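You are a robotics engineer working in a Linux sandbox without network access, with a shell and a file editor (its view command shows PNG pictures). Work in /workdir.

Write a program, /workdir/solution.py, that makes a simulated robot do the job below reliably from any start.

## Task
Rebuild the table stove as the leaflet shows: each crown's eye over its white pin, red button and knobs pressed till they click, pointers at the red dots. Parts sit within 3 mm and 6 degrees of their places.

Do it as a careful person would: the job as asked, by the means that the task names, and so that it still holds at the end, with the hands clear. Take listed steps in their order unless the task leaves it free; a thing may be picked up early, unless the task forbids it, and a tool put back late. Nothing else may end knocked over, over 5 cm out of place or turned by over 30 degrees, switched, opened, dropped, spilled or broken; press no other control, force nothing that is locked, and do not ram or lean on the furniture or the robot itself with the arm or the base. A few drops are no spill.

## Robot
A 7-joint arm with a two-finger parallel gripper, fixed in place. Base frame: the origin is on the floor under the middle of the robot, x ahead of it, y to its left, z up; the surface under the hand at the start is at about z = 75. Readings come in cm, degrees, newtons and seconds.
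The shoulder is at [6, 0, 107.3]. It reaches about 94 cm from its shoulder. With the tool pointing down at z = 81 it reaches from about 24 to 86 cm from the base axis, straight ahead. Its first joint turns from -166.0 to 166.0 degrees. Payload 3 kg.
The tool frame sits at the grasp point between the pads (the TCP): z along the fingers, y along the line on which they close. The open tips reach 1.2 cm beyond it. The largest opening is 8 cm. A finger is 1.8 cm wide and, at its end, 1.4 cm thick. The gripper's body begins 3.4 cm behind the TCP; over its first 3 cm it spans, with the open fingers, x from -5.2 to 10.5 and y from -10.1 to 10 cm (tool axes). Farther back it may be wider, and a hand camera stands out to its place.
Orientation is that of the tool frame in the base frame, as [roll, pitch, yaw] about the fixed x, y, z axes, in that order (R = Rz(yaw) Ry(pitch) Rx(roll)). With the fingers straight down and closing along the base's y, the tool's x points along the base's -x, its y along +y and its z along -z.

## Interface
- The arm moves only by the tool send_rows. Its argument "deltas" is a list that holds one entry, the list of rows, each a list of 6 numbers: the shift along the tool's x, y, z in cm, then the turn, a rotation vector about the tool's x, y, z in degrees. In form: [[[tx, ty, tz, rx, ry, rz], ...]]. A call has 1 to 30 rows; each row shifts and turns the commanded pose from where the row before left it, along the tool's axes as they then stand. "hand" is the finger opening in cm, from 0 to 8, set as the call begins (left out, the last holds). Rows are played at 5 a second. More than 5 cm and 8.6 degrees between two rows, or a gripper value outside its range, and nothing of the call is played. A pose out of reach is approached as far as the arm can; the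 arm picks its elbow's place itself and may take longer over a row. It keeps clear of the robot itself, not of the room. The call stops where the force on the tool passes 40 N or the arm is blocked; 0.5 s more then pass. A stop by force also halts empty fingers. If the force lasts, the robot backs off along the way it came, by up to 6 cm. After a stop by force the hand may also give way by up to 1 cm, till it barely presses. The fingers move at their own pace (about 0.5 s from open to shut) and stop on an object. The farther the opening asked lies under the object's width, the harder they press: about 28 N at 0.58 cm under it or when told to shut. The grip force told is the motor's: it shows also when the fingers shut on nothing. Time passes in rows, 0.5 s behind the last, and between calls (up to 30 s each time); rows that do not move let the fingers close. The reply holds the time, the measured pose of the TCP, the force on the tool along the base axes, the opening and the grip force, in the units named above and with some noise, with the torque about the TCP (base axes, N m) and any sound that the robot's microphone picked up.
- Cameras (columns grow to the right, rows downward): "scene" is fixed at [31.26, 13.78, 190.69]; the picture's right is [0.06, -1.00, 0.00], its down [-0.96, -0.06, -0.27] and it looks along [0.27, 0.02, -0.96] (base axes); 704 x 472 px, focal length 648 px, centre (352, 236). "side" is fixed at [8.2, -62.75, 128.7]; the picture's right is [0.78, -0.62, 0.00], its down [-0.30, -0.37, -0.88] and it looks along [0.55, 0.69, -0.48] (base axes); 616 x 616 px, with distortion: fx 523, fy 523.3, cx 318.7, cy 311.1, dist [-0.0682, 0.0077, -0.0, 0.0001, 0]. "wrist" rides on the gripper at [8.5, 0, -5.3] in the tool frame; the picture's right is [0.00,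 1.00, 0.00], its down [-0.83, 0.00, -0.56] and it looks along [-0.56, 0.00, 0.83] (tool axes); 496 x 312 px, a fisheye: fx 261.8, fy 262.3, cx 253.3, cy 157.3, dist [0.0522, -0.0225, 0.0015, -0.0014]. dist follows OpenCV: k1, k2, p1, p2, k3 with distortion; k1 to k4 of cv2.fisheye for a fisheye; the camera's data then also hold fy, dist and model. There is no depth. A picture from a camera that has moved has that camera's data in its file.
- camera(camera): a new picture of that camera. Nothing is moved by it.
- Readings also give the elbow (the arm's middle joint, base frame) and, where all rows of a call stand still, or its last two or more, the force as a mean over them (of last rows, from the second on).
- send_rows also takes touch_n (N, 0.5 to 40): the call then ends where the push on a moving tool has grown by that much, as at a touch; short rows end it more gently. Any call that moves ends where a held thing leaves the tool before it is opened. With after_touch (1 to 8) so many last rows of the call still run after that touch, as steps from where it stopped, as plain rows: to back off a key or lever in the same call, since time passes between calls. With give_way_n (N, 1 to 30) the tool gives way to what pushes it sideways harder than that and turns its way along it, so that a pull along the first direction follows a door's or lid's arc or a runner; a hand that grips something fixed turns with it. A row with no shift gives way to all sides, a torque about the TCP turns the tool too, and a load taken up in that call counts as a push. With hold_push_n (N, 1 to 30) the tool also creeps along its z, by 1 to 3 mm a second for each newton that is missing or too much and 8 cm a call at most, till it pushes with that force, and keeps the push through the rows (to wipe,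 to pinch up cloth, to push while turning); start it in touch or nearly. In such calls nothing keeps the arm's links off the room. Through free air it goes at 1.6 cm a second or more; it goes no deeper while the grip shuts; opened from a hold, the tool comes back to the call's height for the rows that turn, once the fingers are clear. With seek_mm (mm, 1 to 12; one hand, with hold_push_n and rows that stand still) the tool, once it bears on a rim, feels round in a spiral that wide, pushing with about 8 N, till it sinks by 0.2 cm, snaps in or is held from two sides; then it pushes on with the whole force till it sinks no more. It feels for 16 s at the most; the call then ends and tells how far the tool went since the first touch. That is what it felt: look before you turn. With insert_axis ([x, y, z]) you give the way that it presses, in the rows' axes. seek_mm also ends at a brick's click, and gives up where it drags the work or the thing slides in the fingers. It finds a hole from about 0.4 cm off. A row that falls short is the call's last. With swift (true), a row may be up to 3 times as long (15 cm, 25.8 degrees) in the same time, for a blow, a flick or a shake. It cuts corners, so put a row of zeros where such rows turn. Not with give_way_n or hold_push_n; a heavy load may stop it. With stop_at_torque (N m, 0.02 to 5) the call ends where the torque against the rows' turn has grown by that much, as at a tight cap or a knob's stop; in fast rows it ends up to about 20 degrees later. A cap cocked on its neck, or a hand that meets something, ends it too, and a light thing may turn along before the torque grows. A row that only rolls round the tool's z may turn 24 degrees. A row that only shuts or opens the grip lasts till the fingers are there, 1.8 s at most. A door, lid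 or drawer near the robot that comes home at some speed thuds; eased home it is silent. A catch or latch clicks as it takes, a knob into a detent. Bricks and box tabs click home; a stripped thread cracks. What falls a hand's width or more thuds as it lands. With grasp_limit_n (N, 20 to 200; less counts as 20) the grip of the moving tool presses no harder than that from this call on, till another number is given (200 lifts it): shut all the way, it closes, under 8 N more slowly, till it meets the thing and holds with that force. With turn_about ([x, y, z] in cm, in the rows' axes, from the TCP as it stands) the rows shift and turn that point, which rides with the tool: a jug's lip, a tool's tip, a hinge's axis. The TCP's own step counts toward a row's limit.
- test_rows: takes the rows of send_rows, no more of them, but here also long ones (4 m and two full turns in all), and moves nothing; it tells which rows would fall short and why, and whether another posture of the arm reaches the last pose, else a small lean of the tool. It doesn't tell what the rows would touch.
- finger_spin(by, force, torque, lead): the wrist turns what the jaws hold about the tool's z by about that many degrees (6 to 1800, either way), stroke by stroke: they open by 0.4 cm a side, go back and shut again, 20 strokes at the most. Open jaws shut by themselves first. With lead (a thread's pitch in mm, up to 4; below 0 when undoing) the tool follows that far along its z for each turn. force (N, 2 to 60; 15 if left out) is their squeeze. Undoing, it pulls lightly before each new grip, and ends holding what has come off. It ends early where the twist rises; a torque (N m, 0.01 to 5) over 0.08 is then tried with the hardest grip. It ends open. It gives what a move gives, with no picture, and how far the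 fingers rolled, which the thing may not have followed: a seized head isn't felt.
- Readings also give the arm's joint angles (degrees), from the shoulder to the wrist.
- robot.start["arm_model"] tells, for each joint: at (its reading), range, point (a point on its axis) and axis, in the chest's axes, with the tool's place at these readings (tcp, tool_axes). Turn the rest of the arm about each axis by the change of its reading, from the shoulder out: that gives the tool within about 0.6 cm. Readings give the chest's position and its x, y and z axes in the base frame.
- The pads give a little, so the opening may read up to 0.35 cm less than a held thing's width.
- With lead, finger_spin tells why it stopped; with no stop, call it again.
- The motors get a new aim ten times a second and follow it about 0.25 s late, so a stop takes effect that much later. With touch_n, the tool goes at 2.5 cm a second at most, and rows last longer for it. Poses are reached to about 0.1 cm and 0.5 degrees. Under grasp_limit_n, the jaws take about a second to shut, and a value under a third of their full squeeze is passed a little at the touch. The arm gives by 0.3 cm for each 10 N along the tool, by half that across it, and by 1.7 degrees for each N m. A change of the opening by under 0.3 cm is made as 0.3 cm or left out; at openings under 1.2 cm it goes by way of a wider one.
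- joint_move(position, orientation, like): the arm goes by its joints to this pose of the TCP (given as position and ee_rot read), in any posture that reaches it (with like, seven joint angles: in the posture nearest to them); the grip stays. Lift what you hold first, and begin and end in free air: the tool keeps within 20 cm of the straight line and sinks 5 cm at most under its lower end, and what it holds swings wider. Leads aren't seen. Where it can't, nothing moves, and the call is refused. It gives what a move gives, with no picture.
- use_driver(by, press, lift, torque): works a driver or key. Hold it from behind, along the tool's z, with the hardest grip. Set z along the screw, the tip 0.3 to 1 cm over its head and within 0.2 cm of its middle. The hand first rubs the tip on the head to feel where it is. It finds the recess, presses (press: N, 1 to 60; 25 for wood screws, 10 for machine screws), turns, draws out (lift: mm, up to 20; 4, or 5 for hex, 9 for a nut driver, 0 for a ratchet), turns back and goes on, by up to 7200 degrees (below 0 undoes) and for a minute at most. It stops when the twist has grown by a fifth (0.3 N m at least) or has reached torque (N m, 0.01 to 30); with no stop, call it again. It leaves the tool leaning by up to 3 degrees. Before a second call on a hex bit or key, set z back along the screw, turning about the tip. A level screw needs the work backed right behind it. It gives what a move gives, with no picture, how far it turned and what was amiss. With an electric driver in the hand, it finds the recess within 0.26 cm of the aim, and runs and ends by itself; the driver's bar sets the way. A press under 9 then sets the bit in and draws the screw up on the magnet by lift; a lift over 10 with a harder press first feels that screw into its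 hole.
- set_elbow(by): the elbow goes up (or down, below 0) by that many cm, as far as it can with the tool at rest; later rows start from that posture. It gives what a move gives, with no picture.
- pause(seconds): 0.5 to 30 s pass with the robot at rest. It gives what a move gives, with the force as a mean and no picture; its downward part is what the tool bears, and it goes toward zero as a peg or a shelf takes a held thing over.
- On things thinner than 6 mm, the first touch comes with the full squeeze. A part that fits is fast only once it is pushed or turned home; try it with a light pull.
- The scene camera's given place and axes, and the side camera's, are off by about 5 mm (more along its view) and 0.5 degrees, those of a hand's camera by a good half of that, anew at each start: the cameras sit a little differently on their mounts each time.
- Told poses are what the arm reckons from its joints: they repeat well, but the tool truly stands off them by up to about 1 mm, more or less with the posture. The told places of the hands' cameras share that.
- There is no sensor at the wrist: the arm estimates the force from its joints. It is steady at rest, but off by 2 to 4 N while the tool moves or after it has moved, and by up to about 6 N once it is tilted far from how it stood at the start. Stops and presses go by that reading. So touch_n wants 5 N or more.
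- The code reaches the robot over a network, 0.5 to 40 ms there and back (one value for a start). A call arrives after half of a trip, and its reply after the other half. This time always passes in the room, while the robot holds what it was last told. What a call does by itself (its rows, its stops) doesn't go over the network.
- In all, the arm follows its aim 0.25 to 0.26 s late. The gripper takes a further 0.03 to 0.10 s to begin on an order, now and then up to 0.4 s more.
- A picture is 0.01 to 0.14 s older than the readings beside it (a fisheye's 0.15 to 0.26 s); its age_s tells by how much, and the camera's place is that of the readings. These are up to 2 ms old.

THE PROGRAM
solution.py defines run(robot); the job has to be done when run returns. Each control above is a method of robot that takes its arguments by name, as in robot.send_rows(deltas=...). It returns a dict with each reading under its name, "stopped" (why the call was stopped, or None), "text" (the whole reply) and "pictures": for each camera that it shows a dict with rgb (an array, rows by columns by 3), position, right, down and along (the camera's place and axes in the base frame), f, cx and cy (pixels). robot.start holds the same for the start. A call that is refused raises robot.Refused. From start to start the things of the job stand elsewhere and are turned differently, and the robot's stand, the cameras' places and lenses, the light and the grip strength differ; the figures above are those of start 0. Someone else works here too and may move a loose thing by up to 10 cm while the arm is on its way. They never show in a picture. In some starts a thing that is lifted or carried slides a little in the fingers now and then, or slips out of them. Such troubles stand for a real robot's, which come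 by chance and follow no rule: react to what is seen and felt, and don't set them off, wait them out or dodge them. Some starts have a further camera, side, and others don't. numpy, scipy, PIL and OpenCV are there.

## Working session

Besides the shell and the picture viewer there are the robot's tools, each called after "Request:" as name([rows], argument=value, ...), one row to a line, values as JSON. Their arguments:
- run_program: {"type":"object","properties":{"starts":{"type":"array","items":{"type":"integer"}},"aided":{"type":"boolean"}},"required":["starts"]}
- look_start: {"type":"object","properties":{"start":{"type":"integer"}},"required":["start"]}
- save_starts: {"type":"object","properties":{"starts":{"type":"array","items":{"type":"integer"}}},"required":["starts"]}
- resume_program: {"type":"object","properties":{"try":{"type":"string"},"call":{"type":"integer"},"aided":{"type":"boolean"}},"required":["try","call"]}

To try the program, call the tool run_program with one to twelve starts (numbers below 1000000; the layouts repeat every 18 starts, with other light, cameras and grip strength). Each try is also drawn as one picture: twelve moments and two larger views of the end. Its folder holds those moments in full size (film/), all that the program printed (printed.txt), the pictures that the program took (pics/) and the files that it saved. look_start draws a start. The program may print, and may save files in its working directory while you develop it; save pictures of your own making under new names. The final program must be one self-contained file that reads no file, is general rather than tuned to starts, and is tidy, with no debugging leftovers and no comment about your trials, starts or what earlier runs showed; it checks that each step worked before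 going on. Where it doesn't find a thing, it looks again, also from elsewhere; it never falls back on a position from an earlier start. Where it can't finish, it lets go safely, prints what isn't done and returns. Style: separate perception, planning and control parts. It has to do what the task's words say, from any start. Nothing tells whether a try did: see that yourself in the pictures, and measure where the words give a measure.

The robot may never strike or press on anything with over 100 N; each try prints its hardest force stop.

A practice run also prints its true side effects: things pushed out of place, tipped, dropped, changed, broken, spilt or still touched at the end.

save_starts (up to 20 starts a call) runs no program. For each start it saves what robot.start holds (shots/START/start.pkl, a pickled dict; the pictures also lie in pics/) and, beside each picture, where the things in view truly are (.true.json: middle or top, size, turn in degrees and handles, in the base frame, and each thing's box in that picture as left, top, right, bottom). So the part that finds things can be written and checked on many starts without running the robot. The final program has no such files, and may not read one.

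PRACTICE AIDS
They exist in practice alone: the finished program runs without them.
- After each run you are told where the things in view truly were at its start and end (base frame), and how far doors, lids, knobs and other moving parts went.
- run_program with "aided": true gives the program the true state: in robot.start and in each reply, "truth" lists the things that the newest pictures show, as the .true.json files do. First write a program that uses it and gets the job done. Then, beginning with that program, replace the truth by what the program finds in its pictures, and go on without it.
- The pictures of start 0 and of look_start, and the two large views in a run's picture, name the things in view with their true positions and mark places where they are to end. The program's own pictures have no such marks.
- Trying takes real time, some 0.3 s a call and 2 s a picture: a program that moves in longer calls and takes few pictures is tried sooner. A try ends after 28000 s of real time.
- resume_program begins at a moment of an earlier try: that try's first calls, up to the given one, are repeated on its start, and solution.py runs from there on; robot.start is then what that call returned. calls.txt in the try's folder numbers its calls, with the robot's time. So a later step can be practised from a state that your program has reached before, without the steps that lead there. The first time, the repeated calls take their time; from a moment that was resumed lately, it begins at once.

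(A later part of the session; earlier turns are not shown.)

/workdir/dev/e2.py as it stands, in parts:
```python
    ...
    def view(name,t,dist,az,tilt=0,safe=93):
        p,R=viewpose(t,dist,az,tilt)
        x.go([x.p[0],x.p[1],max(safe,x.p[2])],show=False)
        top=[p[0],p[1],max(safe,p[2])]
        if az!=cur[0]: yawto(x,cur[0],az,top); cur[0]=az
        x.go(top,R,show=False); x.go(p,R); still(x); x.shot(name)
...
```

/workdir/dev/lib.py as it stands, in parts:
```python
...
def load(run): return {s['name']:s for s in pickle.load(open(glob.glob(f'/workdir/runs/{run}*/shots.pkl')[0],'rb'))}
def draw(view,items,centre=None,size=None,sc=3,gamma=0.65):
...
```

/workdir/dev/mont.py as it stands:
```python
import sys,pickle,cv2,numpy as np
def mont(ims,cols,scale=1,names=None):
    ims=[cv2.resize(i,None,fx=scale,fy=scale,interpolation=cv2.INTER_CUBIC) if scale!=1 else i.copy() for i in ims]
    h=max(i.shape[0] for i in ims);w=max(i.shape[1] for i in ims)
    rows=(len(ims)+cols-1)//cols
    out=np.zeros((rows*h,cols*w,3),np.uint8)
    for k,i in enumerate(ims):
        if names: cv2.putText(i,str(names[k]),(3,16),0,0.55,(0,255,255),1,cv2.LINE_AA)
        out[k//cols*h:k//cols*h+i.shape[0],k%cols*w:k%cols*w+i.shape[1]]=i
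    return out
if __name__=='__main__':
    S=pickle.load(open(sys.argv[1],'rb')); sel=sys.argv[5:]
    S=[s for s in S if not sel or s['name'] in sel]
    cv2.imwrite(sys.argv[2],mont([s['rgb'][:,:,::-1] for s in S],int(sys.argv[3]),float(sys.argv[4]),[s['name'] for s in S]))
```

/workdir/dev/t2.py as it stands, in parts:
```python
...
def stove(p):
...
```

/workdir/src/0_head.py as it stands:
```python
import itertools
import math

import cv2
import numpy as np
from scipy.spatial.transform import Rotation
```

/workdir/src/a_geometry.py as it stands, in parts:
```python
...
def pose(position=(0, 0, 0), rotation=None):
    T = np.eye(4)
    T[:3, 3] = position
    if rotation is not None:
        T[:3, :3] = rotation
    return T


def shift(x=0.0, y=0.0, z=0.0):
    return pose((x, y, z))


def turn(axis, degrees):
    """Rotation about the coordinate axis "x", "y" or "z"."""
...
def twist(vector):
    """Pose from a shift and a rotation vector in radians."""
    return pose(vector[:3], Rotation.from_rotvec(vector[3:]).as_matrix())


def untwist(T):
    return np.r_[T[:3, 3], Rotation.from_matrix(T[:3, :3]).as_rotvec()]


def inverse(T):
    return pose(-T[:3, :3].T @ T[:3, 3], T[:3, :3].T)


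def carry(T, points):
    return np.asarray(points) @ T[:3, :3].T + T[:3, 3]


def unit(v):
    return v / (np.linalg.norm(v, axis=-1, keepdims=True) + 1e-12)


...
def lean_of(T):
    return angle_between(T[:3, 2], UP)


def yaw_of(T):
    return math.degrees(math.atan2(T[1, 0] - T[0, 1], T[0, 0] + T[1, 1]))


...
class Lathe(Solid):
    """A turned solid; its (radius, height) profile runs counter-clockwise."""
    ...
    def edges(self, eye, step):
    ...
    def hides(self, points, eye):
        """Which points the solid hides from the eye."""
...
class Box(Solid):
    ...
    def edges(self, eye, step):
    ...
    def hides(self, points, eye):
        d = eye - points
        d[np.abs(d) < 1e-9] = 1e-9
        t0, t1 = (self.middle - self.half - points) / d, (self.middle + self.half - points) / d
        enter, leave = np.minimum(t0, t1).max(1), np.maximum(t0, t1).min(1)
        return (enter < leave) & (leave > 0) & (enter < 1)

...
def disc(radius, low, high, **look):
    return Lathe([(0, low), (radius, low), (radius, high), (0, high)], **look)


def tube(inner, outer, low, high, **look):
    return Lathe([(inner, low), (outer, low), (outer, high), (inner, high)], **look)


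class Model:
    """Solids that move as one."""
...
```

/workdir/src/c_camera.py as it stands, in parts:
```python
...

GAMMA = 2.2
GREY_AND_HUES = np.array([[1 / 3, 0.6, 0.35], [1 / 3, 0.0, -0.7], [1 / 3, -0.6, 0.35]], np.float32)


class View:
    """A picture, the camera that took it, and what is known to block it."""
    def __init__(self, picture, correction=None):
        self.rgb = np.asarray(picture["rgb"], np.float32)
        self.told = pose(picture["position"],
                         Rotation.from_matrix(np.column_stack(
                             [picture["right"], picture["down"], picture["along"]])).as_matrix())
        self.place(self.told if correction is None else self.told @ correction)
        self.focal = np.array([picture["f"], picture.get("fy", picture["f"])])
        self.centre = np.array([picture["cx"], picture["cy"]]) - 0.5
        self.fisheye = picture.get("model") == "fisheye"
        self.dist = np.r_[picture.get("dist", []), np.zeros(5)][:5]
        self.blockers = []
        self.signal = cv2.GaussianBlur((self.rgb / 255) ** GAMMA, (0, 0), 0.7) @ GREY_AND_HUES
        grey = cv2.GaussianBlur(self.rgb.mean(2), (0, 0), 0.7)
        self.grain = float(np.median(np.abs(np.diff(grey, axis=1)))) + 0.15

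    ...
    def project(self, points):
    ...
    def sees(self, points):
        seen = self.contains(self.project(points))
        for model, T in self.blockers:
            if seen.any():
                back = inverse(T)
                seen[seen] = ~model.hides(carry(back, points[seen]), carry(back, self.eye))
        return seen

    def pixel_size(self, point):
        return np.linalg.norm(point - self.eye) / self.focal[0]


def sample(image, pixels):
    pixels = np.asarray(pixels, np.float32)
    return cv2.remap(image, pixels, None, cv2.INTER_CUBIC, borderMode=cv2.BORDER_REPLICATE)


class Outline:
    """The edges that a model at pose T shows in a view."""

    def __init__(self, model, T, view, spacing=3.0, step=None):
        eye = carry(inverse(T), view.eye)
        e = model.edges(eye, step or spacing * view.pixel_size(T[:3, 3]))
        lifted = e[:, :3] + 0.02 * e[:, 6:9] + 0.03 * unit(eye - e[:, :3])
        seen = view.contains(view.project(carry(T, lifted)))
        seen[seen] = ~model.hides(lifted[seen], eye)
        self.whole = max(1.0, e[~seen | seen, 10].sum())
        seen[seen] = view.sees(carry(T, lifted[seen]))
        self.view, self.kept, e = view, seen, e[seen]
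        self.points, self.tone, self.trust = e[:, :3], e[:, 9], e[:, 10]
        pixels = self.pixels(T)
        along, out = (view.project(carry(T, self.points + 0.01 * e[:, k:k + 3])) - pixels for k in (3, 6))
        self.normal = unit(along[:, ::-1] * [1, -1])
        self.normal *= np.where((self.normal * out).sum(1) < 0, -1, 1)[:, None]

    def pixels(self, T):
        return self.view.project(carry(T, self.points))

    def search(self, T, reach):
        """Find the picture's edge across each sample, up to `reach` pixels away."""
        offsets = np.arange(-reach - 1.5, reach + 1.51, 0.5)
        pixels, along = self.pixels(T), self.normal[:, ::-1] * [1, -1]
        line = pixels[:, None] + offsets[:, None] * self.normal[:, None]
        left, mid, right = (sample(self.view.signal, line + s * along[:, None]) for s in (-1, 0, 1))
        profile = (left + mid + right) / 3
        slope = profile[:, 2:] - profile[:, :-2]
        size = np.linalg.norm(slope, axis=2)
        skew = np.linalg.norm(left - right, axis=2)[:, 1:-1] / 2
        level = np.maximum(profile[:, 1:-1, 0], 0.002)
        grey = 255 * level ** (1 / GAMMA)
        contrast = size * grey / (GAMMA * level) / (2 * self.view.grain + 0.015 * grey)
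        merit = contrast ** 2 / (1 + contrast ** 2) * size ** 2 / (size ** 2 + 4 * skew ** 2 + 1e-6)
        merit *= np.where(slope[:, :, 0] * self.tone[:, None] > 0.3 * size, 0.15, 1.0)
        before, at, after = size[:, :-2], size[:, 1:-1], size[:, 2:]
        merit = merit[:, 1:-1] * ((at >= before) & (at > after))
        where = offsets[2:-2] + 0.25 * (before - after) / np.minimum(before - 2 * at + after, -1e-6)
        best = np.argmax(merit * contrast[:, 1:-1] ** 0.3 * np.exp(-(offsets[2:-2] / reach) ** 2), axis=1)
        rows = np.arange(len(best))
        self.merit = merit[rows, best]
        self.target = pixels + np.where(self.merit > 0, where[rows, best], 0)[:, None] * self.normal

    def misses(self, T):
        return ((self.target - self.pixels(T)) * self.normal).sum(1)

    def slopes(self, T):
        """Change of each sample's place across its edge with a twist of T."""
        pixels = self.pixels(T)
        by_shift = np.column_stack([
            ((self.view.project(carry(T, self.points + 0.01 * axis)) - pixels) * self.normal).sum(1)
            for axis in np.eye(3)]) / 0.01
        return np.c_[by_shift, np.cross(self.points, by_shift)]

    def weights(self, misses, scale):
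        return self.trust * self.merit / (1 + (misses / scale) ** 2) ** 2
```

View /workdir/v/b.png

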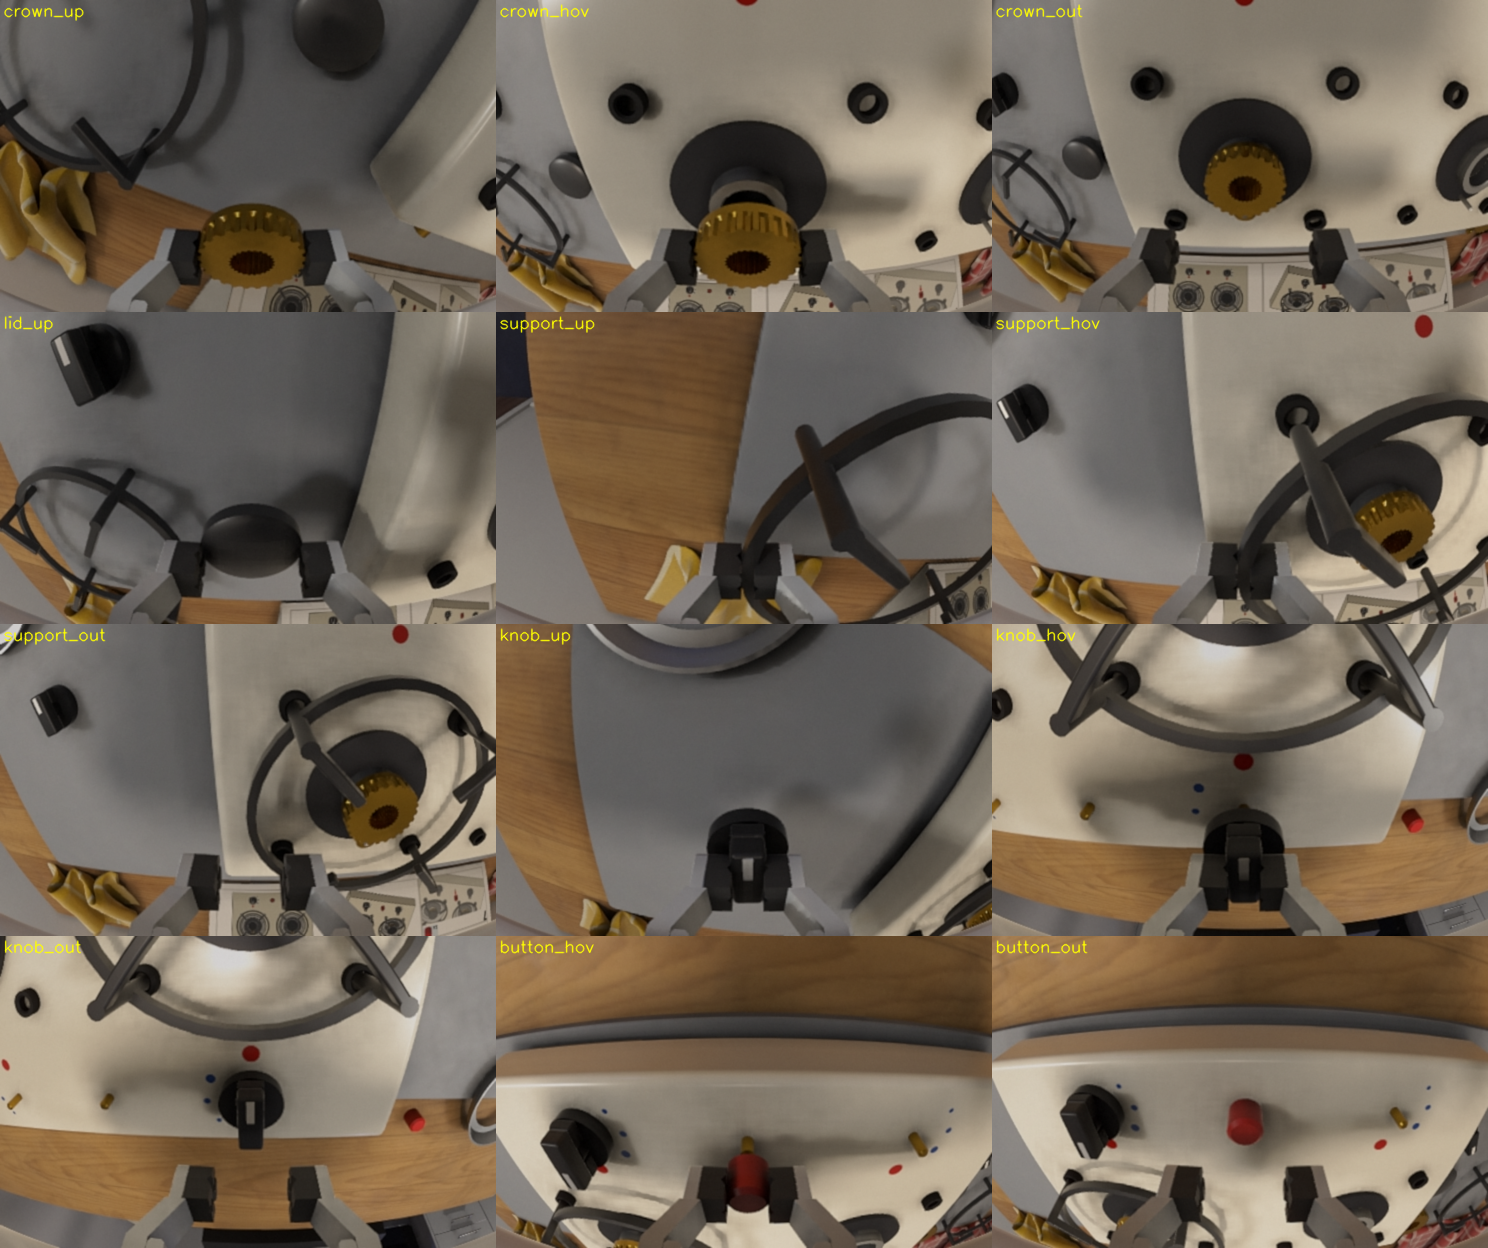

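```bash
cd /workdir; export OMP_NUM_THREADS=1 OPENBLAS_NUM_THREADS=1
cat > src/b_models.py <<'EOF'
# ============================================================================
# Models: the stove, its parts, the things around it and the hand
# ============================================================================
# The stove's frame lies in the middle of its top, y towards the burners.  A
# part's frame lies in the middle of its foot, y towards its eye or pointer.

TABLE_LEVEL = 75.0
STOVE_HALF, STOVE_HEIGHT = np.array([18.0, 12.0]), 5.55
BOARD_HALF, BOARD_HEIGHT = np.array([43.0, 16.5]), 1.2
LARGE_BURNER, SMALL_BURNER = shift(-8.8, 3.3), shift(8.8, 3.3)
KNOB_SPINDLES, BUTTON_SPINDLE = (shift(-8.8, -8.4), shift(8.8, -8.4)), shift(0, -8.4)
QUARTERS = [turn("z", angle) for angle in (45, 135, 225, 315)]


def burner(frame, cup, bore, pin):
    cup_profile = [(bore, 0.4), (cup, 0.4), (cup, 1.4), (bore, 1.4)]
    return [disc(3.9, 0, 0.4, frame=frame, tone=-1),
            Lathe(cup_profile, frame, trust=0.6, creases=(2, 3)),
            disc(0.22, 0.4, 2.0, frame=frame @ shift(y=pin), trust=0.6),
            *(tube(0.475, 0.8, 0, 0.7, frame=frame @ q @ shift(7), tone=-1) for q in QUARTERS)]


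def spindle(frame, height):
    return Lathe([(0, 0), (0.3, 0), (0.3, height - 0.1), (0.2, height), (0, height)], frame, tone=-1)


def dial(frame):
    dots = ((90, 2.75, 0.46), (150, 2.55, 0.27), (185, 2.55, 0.2), (220, 2.55, 0.155))
    return [spindle(frame, 1.4),
            *(disc(r, 0, 0.02, frame=frame @ turn("z", a) @ shift(d), tone=-1) for a, d, r in dots)]


def slab(half, low, high, **look):
    return Box((*-half, low), (*half, high), **look)


FITTINGS = Model([*burner(LARGE_BURNER, 2.2, 1.6, 3.3), *burner(SMALL_BURNER, 1.8, 1.21, 2.6),
                  *dial(KNOB_SPINDLES[0]), *dial(KNOB_SPINDLES[1]), spindle(BUTTON_SPINDLE, 1.0)])
STOVE_BODY = Model([slab(STOVE_HALF, -STOVE_HEIGHT, 0), Box((10.3, 12, -4), (11.7, 13.8, -1.6), trust=0)])
STOVE_SKETCH = Model([*FITTINGS.solids, slab(STOVE_HALF, -0.4, -0.1)])
BOARD = Model([slab(BOARD_HALF, -BOARD_HEIGHT, 0)])
LEAFLET = Model([Box((-21, 0, -0.3), (21, 32.6, 0), turn("x", 54.5))])


def ring_solids():
    profile = [(4.07, 0), (5.15, 0), (5.965, 1.55), (5.71, 1.55), (4.93, 0.25), (4.07, 0.25)]
    return [Lathe(profile, creases=(2, 3, 4, 5))]


def crown_solids(radius, spigot, hole, eye):
    profile = [(0, 0), (spigot, 0), (spigot, 0.9), (radius, 0.9), (radius, 1.3), (radius - 0.025, 2.1),
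               (hole, 2.1), (hole, 1.3), (0, 1.3)]
    return [Lathe(profile, creases=(6,)), tube(0.34, 0.66, 0.88, 1.3, frame=shift(y=eye), trust=2.0)]


def lid_solids(radius, spigot):
    profile = [(0, 0), (spigot, 0), (spigot, 0.7), (radius, 0.7), (radius, 1.39), (radius - 0.5, 1.48), (0, 1.5)]
    return [Lathe(profile, tone=-1)]


def support_solids():
    posts = [disc(0.335, 0, 4.62, frame=q @ shift(7.02), tone=-1) for q in QUARTERS]
    arms = [disc(0.34, 3.67, 7, frame=q @ shift(z=4.28) @ turn("y", 90), tone=-1) for q in QUARTERS]
    return [tube(6.75, 7.25, 1.7, 2.34, tone=-1), *posts, *arms]


def knob_solids():
    return [disc(1.8, 0, 0.8, tone=-1),
            Box((-0.6, -1.7, 0.8), (0.6, 1.7, 1.5), tone=-1, trust=0.3),
            Box((-0.55, -1.68, 1.5), (0.55, 1.68, 2.5), tone=-1),
            Box((-0.18, 0.3, 2.53), (0.18, 1.55, 2.55), tone=1, trust=3.0)]


def button_solids():
    profile = [(0.38, 0), (0.895, 0), (0.895, 1.62), (0.7, 1.8), (0, 1.8), (0, 1.0), (0.3, 1.0), (0.3, 0.1)]
    return [Lathe(profile, creases=(0,))]


def fingers(opening):
    sides = [(s * opening / 2, s) for s in (-1, 1)]
    return [*(Box((-0.9, y, -0.6), (0.9, y + 1.4 * s, 1.2)) for y, s in sides),
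            *(Box((-1.05, y + 0.8 * s, -3.4), (1.05, y + 2.65 * s, -0.6)) for y, s in sides)]


def finger_shadow(opening):
    """The fingers with a margin, for masking them out of pictures."""
    sides = [(s * opening / 2, s) for s in (-1, 1)]
    return Model([*(Box((-1.0, y - 0.1 * s, -1.2), (1.0, y + 1.55 * s, 1.3)) for y, s in sides),
                  *(Box((-1.2, y + 0.3 * s, -4.0), (1.2, y + 2.9 * s, -0.8)) for y, s in sides)])


PALM = [Box((-2.3, -10.1, -5.5), (2.3, 10.1, -3.4)),
        Box((-3.1, -10.1, -10.3), (3.1, 10.1, -5.5)),
        Box((-5.2, -2.5, -9.8), (-2.8, 2.5, -4.8)),
        Box((-1.6, -1.6, -2.9), (1.6, 1.6, 0.4), shift(8.6, 0, -5.45) @ turn("y", -34.3)),
        Box((3, -1, -10.5), (10, 1, -7)),
        disc(5.0, -30, -10.3)]
EOF
python - <<'EOF'
s=open('/workdir/src/c_camera.py').read()
s=s[:s.index('class Outline:')]
s=s.replace("        self.blockers = []\n","        self.blockers, self.fields = [], {}\n")
s=s.replace('''    def pixel_size(self, point):
        return np.linalg.norm(point - self.eye) / self.focal[0]
''','''    def pixel_size(self, point):
        return np.linalg.norm(point - self.eye) / self.focal[0]

    def slide(self, point, offset):
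        """The point at the same height whose image lies `offset` pixels further."""
        point, goal = point.copy(), self.project(point) + offset
        for _ in range(4):
            here = self.project(point)
            slope = (self.project(point + 0.1 * np.eye(3)[:2]) - here).T / 0.1
            point[:2] += np.clip(np.linalg.lstsq(slope, goal - here, rcond=None)[0], -20, 20)
        return point

    def field(self, stride):
        """Edge directions at every stride-th pixel, as complex numbers of doubled angle."""
        if stride not in self.fields:
            image = cv2.GaussianBlur(self.rgb, (0, 0), 0.6 * stride)[::stride, ::stride] @ GREY_AND_HUES
            gx, gy = (cv2.Sobel(image, cv2.CV_32F, dx, 1 - dx) / 8 for dx in (1, 0))
            z = ((gx + 1j * gy) ** 2).sum(2)
            z /= np.abs(z) + (2.0 + self.grain / stride) ** 2
            self.fields[stride] = cv2.GaussianBlur(z.real, (0, 0), 0.6) + 1j * cv2.GaussianBlur(z.imag, (0, 0), 0.6)
        return self.fields[stride]
''')
s+='''class Outline:
    """The edges that a model at pose T shows in a view."""

    def __init__(self, model, T, view, spacing=2.5):
        eye = carry(inverse(T), view.eye)
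        e = model.edges(eye, spacing * view.pixel_size(T[:3, 3]))
        lifted = e[:, :3] + 0.02 * e[:, 6:9] + 0.03 * unit(eye - e[:, :3])
        seen = ~model.hides(lifted, eye)
        self.whole = max(1.0, e[seen, 10].sum())
        seen[seen] = view.sees(carry(T, lifted[seen]))
        self.view, e = view, e[seen]
        self.points, self.tone, self.trust = e[:, :3], e[:, 9], e[:, 10]
        pixels = self.pixels(T)
        along, out = (view.project(carry(T, self.points + 0.01 * e[:, k:k + 3])) - pixels for k in (3, 6))
        self.normal = unit(along[:, ::-1] * [1, -1])
        self.normal *= np.where((self.normal * out).sum(1) < 0, -1, 1)[:, None]
        self.merit, self.target = np.zeros(len(e)), pixels

    def pixels(self, T):
        return self.view.project(carry(T, self.points))

    def search(self, T, reach):
        """Find the picture's edge across each sample, up to `reach` pixels away."""
        if len(self.points) == 0:
            return self
        offsets = np.arange(-reach - 1.5, reach + 1.51, 0.5)
        pixels, along = self.pixels(T), self.normal[:, ::-1] * [1, -1]
        line = pixels[:, None] + offsets[:, None] * self.normal[:, None]
        left, mid, right = (sample(self.view.signal, line + s * along[:, None]) for s in (-1, 0, 1))
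        profile = (left + mid + right) / 3
        slope = profile[:, 2:] - profile[:, :-2]
        size = np.linalg.norm(slope, axis=2)
        skew = np.linalg.norm(left - right, axis=2)[:, 1:-1] / 2
        level = np.maximum(profile[:, 1:-1, 0], 0.002)
        grey = 255 * level ** (1 / GAMMA)
        contrast = size * grey / (GAMMA * level) / (2 * self.view.grain + 0.015 * grey)
        merit = contrast ** 2 / (1 + contrast ** 2) * size ** 2 / (size ** 2 + 4 * skew ** 2 + 1e-6)
        merit *= np.where(slope[:, :, 0] * self.tone[:, None] > 0.3 * size, 0.15, 1.0)
        before, at, after = size[:, :-2], size[:, 1:-1], size[:, 2:]
        merit = merit[:, 1:-1] * ((at >= before) & (at > after))
        where = offsets[2:-2] + 0.25 * (before - after) / np.minimum(before - 2 * at + after, -1e-6)
        best = np.argmax(merit * contrast[:, 1:-1] ** 0.3 * np.exp(-(offsets[2:-2] / reach) ** 2), axis=1)
        rows = np.arange(len(best))
        self.merit = merit[rows, best]
        self.target = pixels + np.where(self.merit > 0, where[rows, best], 0)[:, None] * self.normal
        return self

    def misses(self, T):
        return ((self.target - self.pixels(T)) * self.normal).sum(1)

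    def slopes(self, T, about):
        """Change of each sample's place across its edge with a twist in the model's frame `about`."""
        pixels = self.pixels(T)
        by_shift = np.column_stack([
            ((self.view.project(carry(T, self.points + 0.01 * axis)) - pixels) * self.normal).sum(1)
            for axis in about[:3, :3].T]) / 0.01
        return np.c_[by_shift, np.cross(carry(inverse(about), self.points), by_shift)]

    def weights(self, misses, reach):
        return self.trust * self.merit / (1 + (misses / max(0.6 * reach, 0.8)) ** 2) ** 2 / EDGE_NOISE ** 2

    def agreement(self, T):
        return (self.trust * self.merit * np.exp(-(self.misses(T) / 1.0) ** 2)).sum()


class Fit(NamedTuple):
    pose: np.ndarray
    score: float
    doubt: np.ndarray


def leeway(x, y, z, roll, pitch, yaw):
    """Standard deviations of a pose, in cm and degrees."""
    return np.r_[x, y, z, np.radians([roll, pitch, yaw])]


def rate(model, T, views, least=0.35):
    """Share of the model's visible edges that the pictures confirm."""
    outlines = [Outline(model, T, view).search(T, 1.5) for view in views]
    seen = max(sum(o.trust.sum() for o in outlines), least * min(o.whole for o in outlines))
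    return sum(o.agreement(T) for o in outlines) / seen


def fit(model, guess, views, slack, about=np.eye(4), reaches=(5, 3.5, 2.5, 2, 1.5), least=0.35, start=None):
    """Move the model, within `slack` of the guess, till its edges lie on those of the pictures."""
    T, back = guess if start is None else start, inverse(about)
    for reach in reaches:
        outlines = [Outline(model, T, view).search(T, reach) for view in views]
        slopes = np.vstack([o.slopes(T, about) for o in outlines])
        for _ in range(2):
            misses = [o.misses(T) for o in outlines]
            weighted = slopes.T * np.concatenate([o.weights(m, reach) for o, m in zip(outlines, misses)])
            spread_of_pose = np.linalg.inv(weighted @ slopes + np.diag(slack ** -2.0))
            strain = untwist(back @ inverse(guess) @ T @ about) / slack ** 2
            T = T @ about @ twist(spread_of_pose @ (weighted @ np.concatenate(misses) - strain)) @ back
    return Fit(T, rate(model, T, views, least), np.sqrt(np.diag(spread_of_pose)))


def match(model, T, view, span, stride=1, peaks=1):
    """Slide the model's outline up to `span` cm over the picture; list the best (score, pose)."""
    outline = Outline(model, T, view, 2.5 * stride)
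    if len(outline.points) == 0:
        return [(0.0, T)]
    reach = math.ceil(span / view.pixel_size(T[:3, 3]) / stride)
    windows = sliding_window_view(np.pad(view.field(stride), reach + 1), (2 * reach + 1,) * 2)
    columns, rows = np.round(outline.pixels(T) / stride).astype(int).T + 1
    weights = outline.trust * (outline.normal @ [1, -1j]) ** 2 / max(outline.trust.sum(), 0.6 * outline.whole)
    scores = np.tensordot(weights.astype(np.complex64), windows[rows, columns], 1).real.copy()
    rows, columns = np.nonzero(scores >= cv2.dilate(scores, np.ones((9, 9))))
    found = []
    for k in np.argsort(-scores[rows, columns])[:peaks]:
        offset = (np.array([columns[k], rows[k]]) - reach) * stride
        found.append((float(scores[rows[k], columns[k]]), pose(view.slide(T[:3, 3], offset), T[:3, :3])))
    return found


def best_fit(model, guesses, views, span, slack, stride=1, keep=4, **options):
    """Match each guess, fit the most promising ones and return the best."""
    matched = []
    for guess in guesses:
        scores, poses = zip(*(match(model, guess, view, span, stride)[0] for view in views))
        place = np.average([T[:3, 3] for T in poses], axis=0, weights=np.maximum(scores, 0.01) ** 2)
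        matched.append((sum(scores), pose(place, guess[:3, :3])))
    matched.sort(key=lambda entry: -entry[0])
    return max((fit(model, T, views, slack, **options) for _, T in matched[:keep]), key=lambda f: f.score)
'''
s=s.replace("GAMMA = 2.2\n","GAMMA = 2.2\nEDGE_NOISE = 0.6\n")
open('/workdir/src/c_camera.py','w').write(s)
open('/workdir/src/0_head.py','w').write('''"""Rebuild the table stove in the leaflet's order.

The things are found by fitting edge models to the pictures of the scene camera
and the wrist camera.  Each part is taken with a grasp that also suits its seat,
measured in the hand, seated by touch and checked by sight.
"""

import itertools
import math
from typing import NamedTuple

import cv2
import numpy as np
from numpy.lib.stride_tricks import sliding_window_view
from scipy.spatial.transform import Rotation
''')
EOF
cat >> dev/lib.py <<'EOF'
import json
def st(i): return pickle.load(open(f'/workdir/shots/{i}/start.pkl','rb'))
def truth(i):
    d={}
    for f in glob.glob(f'/workdir/shots/{i}/pics/*.true.json'):
        for t in json.load(open(f))['things']: d[(t['name'],tuple(t['centre']))]=t
    return list(d.values())
def tool_of(p): return pose(p['tcp'],Rotation.from_euler('xyz',p['ee_rot'],degrees=True).as_matrix())
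def P(T): return f"({T[0,3]:.2f} {T[1,3]:.2f} {T[2,3]:.2f} yaw {yaw_of(T):.1f} lean {lean_of(T):.1f})"
def U(T): u=untwist(T); return f"[{u[0]:.2f} {u[1]:.2f} {u[2]:.2f} | {np.degrees(u[3]):.1f} {np.degrees(u[4]):.1f} {np.degrees(u[5]):.1f}]"
EOF
cat > dev/p1.py <<'EOF'
exec(open('/workdir/dev/lib.py').read())
ims=[]
for i in range(18):
    v=View(st(i)['pictures']['scene']); t0=time.time()
    c=v.eye+v.frame[:3,2]*(81.75-v.eye[2])/v.frame[2,2]
    f=best_fit(STOVE_SKETCH,[pose(c)@turn('z',a) for a in range(0,360,6)],[v],40,leeway(3,3,2,2,2,10),stride=4,reaches=(6,5,4,3,2,1.5))
    f2=fit(FITTINGS,f.pose,[v],leeway(1,1,1,2,2,3))
    v.blockers=[(STOVE_BODY,f2.pose)]
    b=best_fit(BOARD,[shift(*f.pose[:2,3],76.2)@turn('z',a) for a in range(0,180,3)],[v],25,leeway(3,3,2,.5,.5,10),stride=4,reaches=(6,5,4,3,2,1.5))
    B=b.pose
    if B[:2,1]@B[:2,3]<0: B=B@turn('z',180)
    l=best_fit(LEAFLET,[B@shift(0,18.3,-1.2)@turn('z',a) for a in range(-30,31,5)],[v],12,leeway(3,3,.2,2,.5,10),stride=3,reaches=(6,5,4,3,2,1.5))
    tt=[t for t in truth(i) if 'table stove' in t['name']][0]
    print(i,P(f2.pose),round(f.score,2),round(f2.score,2),tt['centre'],tt['yaw'],tt['tilt'],'|',P(B),round(b.score,2),'|',U(inverse(B)@l.pose),round(l.score,2),round(time.time()-t0,1))
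    ims.append(draw(v,[(FITTINGS,f2.pose),(BOARD,B),(LEAFLET,l.pose)],sc=1,gamma=1))
cv2.imwrite('v/a.png',mont(ims[:6],2))
EOF
python dev/p1.py
```

```text
0 (57.49 20.99 81.32 yaw 175.6 lean 2.2) 0.76 0.86 [58.4, 20.5, 79.4] 176.0 2 | (65.01 20.53 76.00 yaw -90.0 lean 1.8) 0.8 | [-0.03 18.02 -0.11 | 8.0 0.2 0.1] 0.93 1.8
1 (62.61 20.76 81.69 yaw -89.6 lean 0.4) 0.71 0.83 [62.7, 21.0, 80.0] -90.0 0 | (66.65 20.92 75.90 yaw -90.0 lean 0.9) 0.7 | [0.06 17.10 -1.35 | 5.6 0.6 0.2] 0.93 1.8
2 (66.60 15.87 81.95 yaw -90.2 lean 0.3) 0.77 0.84 [67.7, 16.0, 80.0] -90.0 0 | (70.55 16.00 76.09 yaw -90.5 lean 0.9) 0.78 | [0.05 18.14 -0.37 | 6.5 0.6 0.2] 0.96 1.9
3 (43.08 51.91 81.41 yaw -44.9 lean 0.1) 0.68 0.79 [43.6, 52.1, 80.0] -45.0 0 | (46.08 54.89 75.53 yaw -44.9 lean 1.3) 0.7 | [3.65 17.27 -1.39 | 6.4 0.5 0.3] 0.76 2.0
4 (62.30 20.55 80.31 yaw 0.0 lean 2.1) 0.8 0.86 [63.5, 20.9, 79.4] 0.0 2 | (69.81 16.47 74.99 yaw -90.0 lean 1.6) 0.71 | [0.05 17.03 -1.03 | 6.5 -0.4 -0.1] 0.81 1.9
5 (61.46 21.40 82.00 yaw -90.6 lean 0.7) 0.75 0.81 [62.7, 21.0, 80.0] -90.0 0 | (65.40 21.42 76.23 yaw -90.7 lean 1.0) 0.72 | [-0.00 18.14 -0.39 | 6.9 0.3 0.2] 0.9 2.0
6 (58.33 11.08 81.99 yaw 91.4 lean 0.3) 0.72 0.81 [57.5, 10.8, 80.0] 92.0 0 | (65.94 11.26 76.04 yaw -90.4 lean 1.4) 0.76 | [-0.04 18.05 -0.21 | 8.3 0.2 0.0] 0.66 1.5
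7 (53.72 10.16 81.11 yaw -92.5 lean 3.9) 0.79 0.87 [55.6, 9.8, 79.5] -93.0 4 | (64.89 11.33 75.81 yaw -89.9 lean 0.8) 0.81 | [-0.03 16.98 -2.23 | 6.5 -0.1 -0.0] 0.93 1.4
8 (66.66 16.13 81.91 yaw -90.0 lean 0.3) 0.77 0.84 [67.7, 16.0, 80.0] -90.0 0 | (70.76 16.13 76.05 yaw -90.0 lean 1.4) 0.78 | [-0.05 17.03 -1.17 | 6.5 0.1 0.0] 0.92 1.8
9 (61.60 21.26 81.45 yaw -90.2 lean 0.5) 0.79 0.89 [62.7, 21.0, 80.0] -90.0 0 | (65.44 21.20 75.65 yaw -90.2 lean 0.8) 0.83 | [2.79 16.49 -1.53 | -1.6 3.1 -0.0] 0.66 2.0
10 (66.30 15.97 81.32 yaw -90.4 lean 0.4) 0.77 0.84 [67.7, 16.0, 80.0] -90.0 0 | (70.21 15.91 75.55 yaw -90.3 lean 0.5) 0.83 | [-0.06 17.24 -1.29 | 5.2 0.0 0.0] 0.73 1.9
11 (40.64 49.41 81.43 yaw -122.4 lean 2.9) 0.48 0.59 [41.7, 47.8, 79.5] -122.0 2 | (45.63 55.54 76.23 yaw -45.1 lean 1.2) 0.77 | [-0.02 17.33 -1.85 | 9.7 -0.0 -0.0] 0.87 1.7
12 (61.43 22.19 80.95 yaw -89.9 lean 0.7) 0.77 0.85 [62.7, 21.0, 80.0] -90.0 0 | (65.29 22.10 75.30 yaw -89.7 lean 1.2) 0.81 | [-0.12 17.16 -1.39 | 5.3 -0.2 -0.1] 0.74 1.9
13 (60.96 20.77 80.72 yaw -89.8 lean 0.7) 0.67 0.73 [62.7, 21.0, 80.0] -90.0 0 | (64.97 20.82 75.55 yaw -89.8 lean 2.8) 0.61 | [0.06 17.69 -1.62 | 1.3 0.0 -0.0] 0.96 2.0
14 (55.63 10.85 80.77 yaw -158.9 lean 2.9) 0.74 0.9 [55.4, 9.5, 79.4] -159.0 2 | (66.46 11.54 75.49 yaw -89.9 lean 0.9) 0.81 | [-0.01 17.14 -1.84 | 8.5 -0.2 -0.1] 0.9 1.8
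15 (60.49 21.21 80.47 yaw -90.0 lean 0.6) 0.57 0.58 [62.7, 21.0, 80.0] -90.0 0 | (64.68 21.16 74.34 yaw -90.0 lean 1.8) 0.72 | [2.60 17.24 -1.67 | 8.2 -0.4 -0.0] 0.92 1.6
16 (54.84 14.32 80.43 yaw -14.8 lean 1.9) 0.78 0.85 [56.3, 15.7, 79.4] -15.0 2 | (64.74 15.51 74.97 yaw -89.8 lean 1.7) 0.83 | [-0.03 17.33 -2.03 | 8.9 0.0 -0.0] 0.88 1.7
17 (61.68 21.72 82.12 yaw -89.8 lean 0.6) 0.59 0.57 [62.7, 21.0, 80.0] -90.0 0 | (65.68 21.52 76.39 yaw -89.4 lean 1.3) 0.66 | [-0.11 18.10 -0.35 | 7.0 -0.7 -0.3] 0.96 1.9
```

```bash
cd /workdir; export OMP_NUM_THREADS=1 OPENBLAS_NUM_THREADS=1
cat > dev/p2.py <<'EOF'
exec(open('/workdir/dev/shapefit.py').read())
# leaflet geometry
for i in (6,7,12,15,16):
    v=View(st(i)['pictures']['scene'])
    tb=[t for t in truth(i) if 'table stove' in t['name']][0]
    c=v.eye+v.frame[:3,2]*(81.75-v.eye[2])/v.frame[2,2]
    f=best_fit(STOVE_SKETCH,[pose(c)@turn('z',a) for a in range(0,360,6)],[v],40,leeway(3,3,2,2,2,10),stride=4,reaches=(6,5,4,3,2,1.5))
    b=best_fit(BOARD,[shift(*f.pose[:2,3],76.2)@turn('z',a) for a in range(0,180,3)],[v],25,leeway(3,3,2,.02,.02,10),stride=4,reaches=(6,5,4,3,2,1.5))
    B=b.pose
    if B[:2,1]@B[:2,3]<0: B=B@turn('z',180)
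    out=[]
    for L in (29,30,31,32):
      for a in (60,63,66,69):
        m=Model([Box((-21,0,-.2),(21,L,0),turn('x',a))])
        l=fit(m,B@shift(0,18.2,-1.2),[v],leeway(1,1,.01,.01,.01,1),reaches=(5,3,2,1.5)); out.append((round(l.score,2),L,a,U(inverse(B)@l.pose)))
    print(i,sorted(out)[::-1][:2])
# ring in hand
_,_,corr=pickle.load(open('dev/stove.pkl','rb'))
S5=load('005'); print(list(S5)); print(open('dev/e3.py').read())
EOF
python dev/p2.py; cat runs/005_start13/printed.txt | cut -c1-200 | head -40; cat dev/t4.py
```

```text
6 [(np.float64(0.89), 31, 63, '[0.04 18.51 -1.20 | -0.0 0.0 -0.1]'), (np.float64(0.79), 32, 66, '[0.00 18.52 -1.20 | -0.0 -0.0 -0.1]')]
7 [(np.float64(0.89), 31, 60, '[0.09 17.75 -1.20 | 0.0 0.0 -0.1]'), (np.float64(0.64), 31, 63, '[0.11 18.30 -1.20 | 0.0 -0.0 0.1]')]
12 [(np.float64(0.86), 31, 63, '[0.04 18.51 -1.20 | -0.0 0.0 -0.2]'), (np.float64(0.7), 32, 66, '[0.09 18.44 -1.21 | 0.0 0.0 0.0]')]
15 [(np.float64(0.54), 29, 66, '[-0.11 18.86 -1.20 | 0.0 -0.0 0.2]'), (np.float64(0.53), 32, 66, '[-0.11 18.96 -1.20 | -0.0 -0.0 0.2]')]
16 [(np.float64(0.87), 31, 60, '[-0.10 17.76 -1.19 | 0.0 -0.0 0.0]'), (np.float64(0.75), 29, 66, '[-0.13 18.39 -1.20 | -0.0 -0.0 0.1]')]
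['c0', 'l0', 's0', 'd0', 'c1', 'l1', 's1', 'd1', 'c2', 'l2', 's2', 'd2', 'c3', 'l3', 's3', 'd3', 'c4', 'l4', 's4', 'd4']
def run(robot):
    x=X(robot); c=np.array([49.26,-15.84,76.15])
    x.go([46,-10,95],DOWN,show=False)
    for k,(tip,tilt,lim,rr) in enumerate(((0.3,0,200,5.5),(0.7,0,200,5.65),(0.3,0,20,5.5),(0.45,15,200,5.4),(1.0,0,200,5.75))):
        print('=== tip',tip,'tilt',tilt,lim)
        R=rx(tilt)@DOWN   # grip on the -y side, hand leaning outward
        tipp=c+[0,-rr,tip]; p=tipp-R[:,2]*1.2
        x.go(p+[0,0,5],R,hand=2.6,show=False); x.go(p,R,step=1,touch_n=6)
        r=still(x,6,hand=0,grasp_limit_n=lim); print('closed',r['grip_width'],r['finger_force'],r['force'],r['ft_torque'])
        r=x.shot(f'c{k}'); print(near(r,'ring',p))
        x.go(p+[0,0,9],R,step=1.5); still(x,5); r=x.shot(f'l{k}'); print(near(r,'ring',p)); x.shot(f's{k}','side')
        x.go(p+[0,0,0.1],R,step=.7,touch_n=8); still(x,4,hand=2.6); x.go(p+[0,0,6],R,show=False); r=x.shot(f'd{k}'); t=near(r,'ring',p); print(t)
        c[:2]=t[0][:2]
    x.save()

=== tip 0.3 tilt 0 200
go [ 49.26 -21.34  77.65] err [ 0.09  0.06 -0.05] [-0.2 -0.3 -0.1] None [0.6, -0.8, 0.5] 2.56 0.1 {}
closed 0.8 38.1 [0.2, -1.4, 3.8] [0.74, -0.05, 0.05]
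([49.6, -15.9, 77.0], 131.0, 1, [76.1, 77.9])
go [ 49.26 -21.34  86.65] err [ 0.06  0.09 -0.29] [-0.8  0.2 -0.4] None [-0.4, -0.7, -1.5] 0.16 37.6 {}
([49.6, -16.7, 82.9], 134.0, 30, [78.2, 87.7])
go [ 49.26 -21.34  77.75] err [ 0.09 -0.04  4.28] [ 0.4 -0.6  0. ] stopped in row 9: the force on the tool changed by as much as was asked; the commanded pose now lies on the row's line, as far along 
([49.6, -17.0, 76.9], 130.0, 0, [76.2, 77.7])
=== tip 0.7 tilt 0 200
go [ 49.6  -22.65  78.05] err [ 0.   -0.01  0.02] [0.2 0.  0.1] None [-1.0, 0.0, 0.9] 2.56 0.1 {}
closed 0.48 37.6 [-2.0, -0.7, 2.3] [0.28, -0.17, 0.02]
([49.7, -17.2, 77.0], 129.0, 1, [76.2, 77.8])
go [ 49.6  -22.65  87.05] err [-0.05  0.19 -0.08] [-0.7  0.  -0.4] None [-0.7, -0.4, -0.9] 0.12 38.3 {}
([49.7, -17.9, 83.1], 132.0, 29, [78.4, 87.8])
go [ 49.6  -22.65  78.15] err [ 0.   -0.06  0.16] [ 0.8 -0.1 -0.2] stopped in row 13: the force on the tool changed by as much as was asked; the commanded pose now lies on the row's line, as far along
([49.8, -17.2, 76.9], 128.0, 0, [76.2, 77.7])
=== tip 0.3 tilt 0 20
go [ 49.8  -22.7   77.65] err [0.05 0.   0.  ] [ 0.  -0.1  0.3] None [-1.2, -0.3, 0.2] 2.64 0.1 {}
closed 0.72 24.6 [-1.4, -0.1, 1.9] [0.3, -0.31, -0.07]
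([49.7, -17.3, 77.0], 129.0, 1, [76.2, 77.9])
go [ 49.8  -22.7   86.65] err [ 0.   0.  -0.1] [-0.2  0.1  0.1] None [-0.3, 0.2, -1.9] 0.16 17.8 {}
([49.7, -18.1, 83.2], 132.0, 28, [78.6, 87.8])
go [ 49.8  -22.7   77.75] err [ 0.07 -0.05  0.18] [ 0.6 -0.  -0.4] None [-0.9, -0.8, 5.2] 0.64 21.3 {}
([49.8, -17.4, 76.9], 128.0, 0, [76.2, 77.7])
=== tip 0.45 tilt 15 200
go [ 49.8  -23.11  77.76] err [ 0.06  0.03 -0.06] [-0.1  0.1 -0.3] None [0.6, 0.1, 2.1] 2.64 0.1 {}
closed 0.28 37.7 [-0.8, 0.7, 4.7] [0.54, -0.14, 0.0]
([49.8, -17.5, 77.0], 128.0, 1, [76.2, 77.8])
go [ 49.8  -23.11  86.76] err [-0.03  0.08 -0.17] [-0.5 -0.   0. ] None [-1.2, -0.4, -1.1] 0.12 38.0 {}
([49.6, -17.7, 84.4], 130.0, 14, [81.6, 87.2])
go [ 49.8  -23.11  77.86] err [ 0.03 -0.14  0.25] [ 0.4 -0.2 -0.1] None [1.0, -0.8, 5.9] 0.24 38.2 {}
([49.7, -17.7, 76.9], 129.0, 0, [76.2, 77.7])
=== tip 1.0 tilt 0 200
go [ 49.7  -23.45  78.35] err [ 0.05  0.06 -0.08] [ 0.2 -0.2 -0.3] None [-0.4, -1.5, 1.6] 2.64 0.2 {}
closed 0.36 38.1 [-0.7, -2.1, 2.5] [0.44, -0.16, -0.02]
([49.8, -17.9, 77.0], 128.0, 0, [76.2, 77.8])
go [ 49.7  -23.45  87.35] err [ 0.05  0.12 -0.01] [-0.9  0.1 -0.1] None [-0.4, 0.3, -3.3] 0.08 38.2 {}
([49.7, -18.8, 83.2], 132.0, 29, [78.5, 87.9])
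go [ 49.7  -23.45  78.45] err [0.13 0.02 1.7 ] [ 0.7 -0.2 -0.1] stopped in row 12: the force on the tool changed by as much as was asked; the commanded pose now lies on the row's line, as far along as
([49.7, -18.8, 76.7], 125.0, 11, [74.6, 78.8])
exec(open('/workdir/dev/shapefit.py').read())
S=load('004'); _,_,corr=pickle.load(open('dev/stove.pkl','rb'))
G=lambda p:type('P',(),p)
def ring(p):
    g=G(p); return Model([Lathe([(g.ri,0),(g.rb+.1,0),(g.rl+.1,g.h-g.t),(g.ro,g.h-g.t),(g.ro,g.h),(g.rl,g.h),(g.rb,g.tb),(g.ri,g.tb)],creases=(4,5,6,7))])
def support(p):
    g=G(p); o=[tube(g.ri,g.ro,g.z0,g.z1,tone=-1)]
    for a in (45,135,225,315):
        F=turn('z',a); o+=[disc(g.pr,0,g.h-.25,frame=F@shift(g.r),tone=-1),Box((g.ai,-g.aw,g.az),(g.ao,g.aw,g.h),F,tone=-1)]
    return Model(o)
def crown(p):
    g=G(p); return Model([Lathe([(0,0),(g.sr,0),(g.sr,g.z0),(g.r,g.z0),(g.r,g.z1),(g.rt,g.z1),(g.rt,g.h),(g.ri,g.h),(g.ri,g.zb),(0,g.zb)],creases=(6,7)),tube(g.ei,g.eo,g.e0,g.e1,frame=shift(0,g.ey))])
def lid(p):
    g=G(p); return Model([Lathe([(0,0),(.7,0),(.7,g.z0),(g.r,g.z0),(g.r,g.z1),(g.r*.7,g.z2),(0,g.h)],tone=-1)])
def knob(p):
    g=G(p); return Model([disc(g.r,0,g.z0,tone=-1),disc(g.hr,g.z0,g.z1,tone=-1,trust=0),Box((-g.w,-g.l,g.z1),(g.w,g.l,g.h),tone=-1),Box((-g.pw,g.p0,g.h),(g.pw,g.p1,g.h+.02),tone=1)])
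def button(p):
    g=G(p); return Model([Lathe([(0,0),(g.r,0),(g.r,g.z1),(g.rt,g.h),(0,g.h)],creases=(3,))])
jobs=[('ri',ring,dict(ri=4.05,rb=4.8,rl=5.6,ro=5.8,h=1.5,t=.15,tb=.15),(49.3,-15.8,76.2,0),['t']),
('su',support,dict(ri=6.75,ro=7.25,z0=1.6,z1=2.1,pr=.25,r=7,h=4.7,ai=3,aw=.25,az=4.2,ao=7.25),(73.5,-14.2,76.2,-80),[]),
('cr',crown,dict(sr=1.0,z0=.6,r=2.05,z1=1.1,rt=2.0,h=2.1,ri=.8,zb=1,ei=.35,eo=.7,e0=.6,e1=.9,ey=2.6),(77.4-.5,-2.4-.2,76.2,-65),['sr','zb']),
('LC',crown,dict(sr=1.4,z0=.6,r=2.75,z1=1.1,rt=2.7,h=2.1,ri=1.2,zb=1,ei=.35,eo=.7,e0=.6,e1=.9,ey=3.3),(77.4-.5,44.4+.2,76.2,-115),['sr','zb']),
('li',lid,dict(z0=.6,r=2.1,z1=1.1,z2=1.35,h=1.5),(68.2,-2.6,76.2,0),['h']),
('kn',knob,dict(r=1.8,z0=.3,hr=.7,z1=1.5,w=.6,l=1.7,h=2.5,pw=.2,p0=.3,p1=1.6),(60.9,-10.5,76.2,104),['hr']),
('bu',button,dict(r=.9,z1=1.6,rt=.75,h=1.8),(46.4,-4.1,75,0),[])]
ims=[];res={}
for pre,b,par,t,fix in jobs:
    V=[mkview(S[n],corr) for n in S if n.startswith(pre)]; T=shift(t[0]-.05,t[1],t[2]-.08)@turn('z',t[3]); print('---',pre)
    sp=(1,1,.01,.001,.001,.1)
    par,T,_,_=bundle(b,par,[],T,V,corr,sched=(6,4,3),sig_pose=sp,bias=False,verbose=False)
    par,T,_,_=bundle(b,par,[k for k in par if k not in fix],T,V,corr,sched=(5,4,3,3,2,2,2,1.5,1.5),sig_pose=sp,bias=False,spacing=1.5)
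    sz={'ri':220,'su':220}.get(pre,110)
    ims+=[draw(v,[(b(par),T)],carry(T,(0,0,1.3)),sz,440/sz) for v in V[:3]]
cv2.imwrite('v/a.png',mont(ims[:12],3)); cv2.imwrite('v/b.png',mont(ims[12:],3))
```

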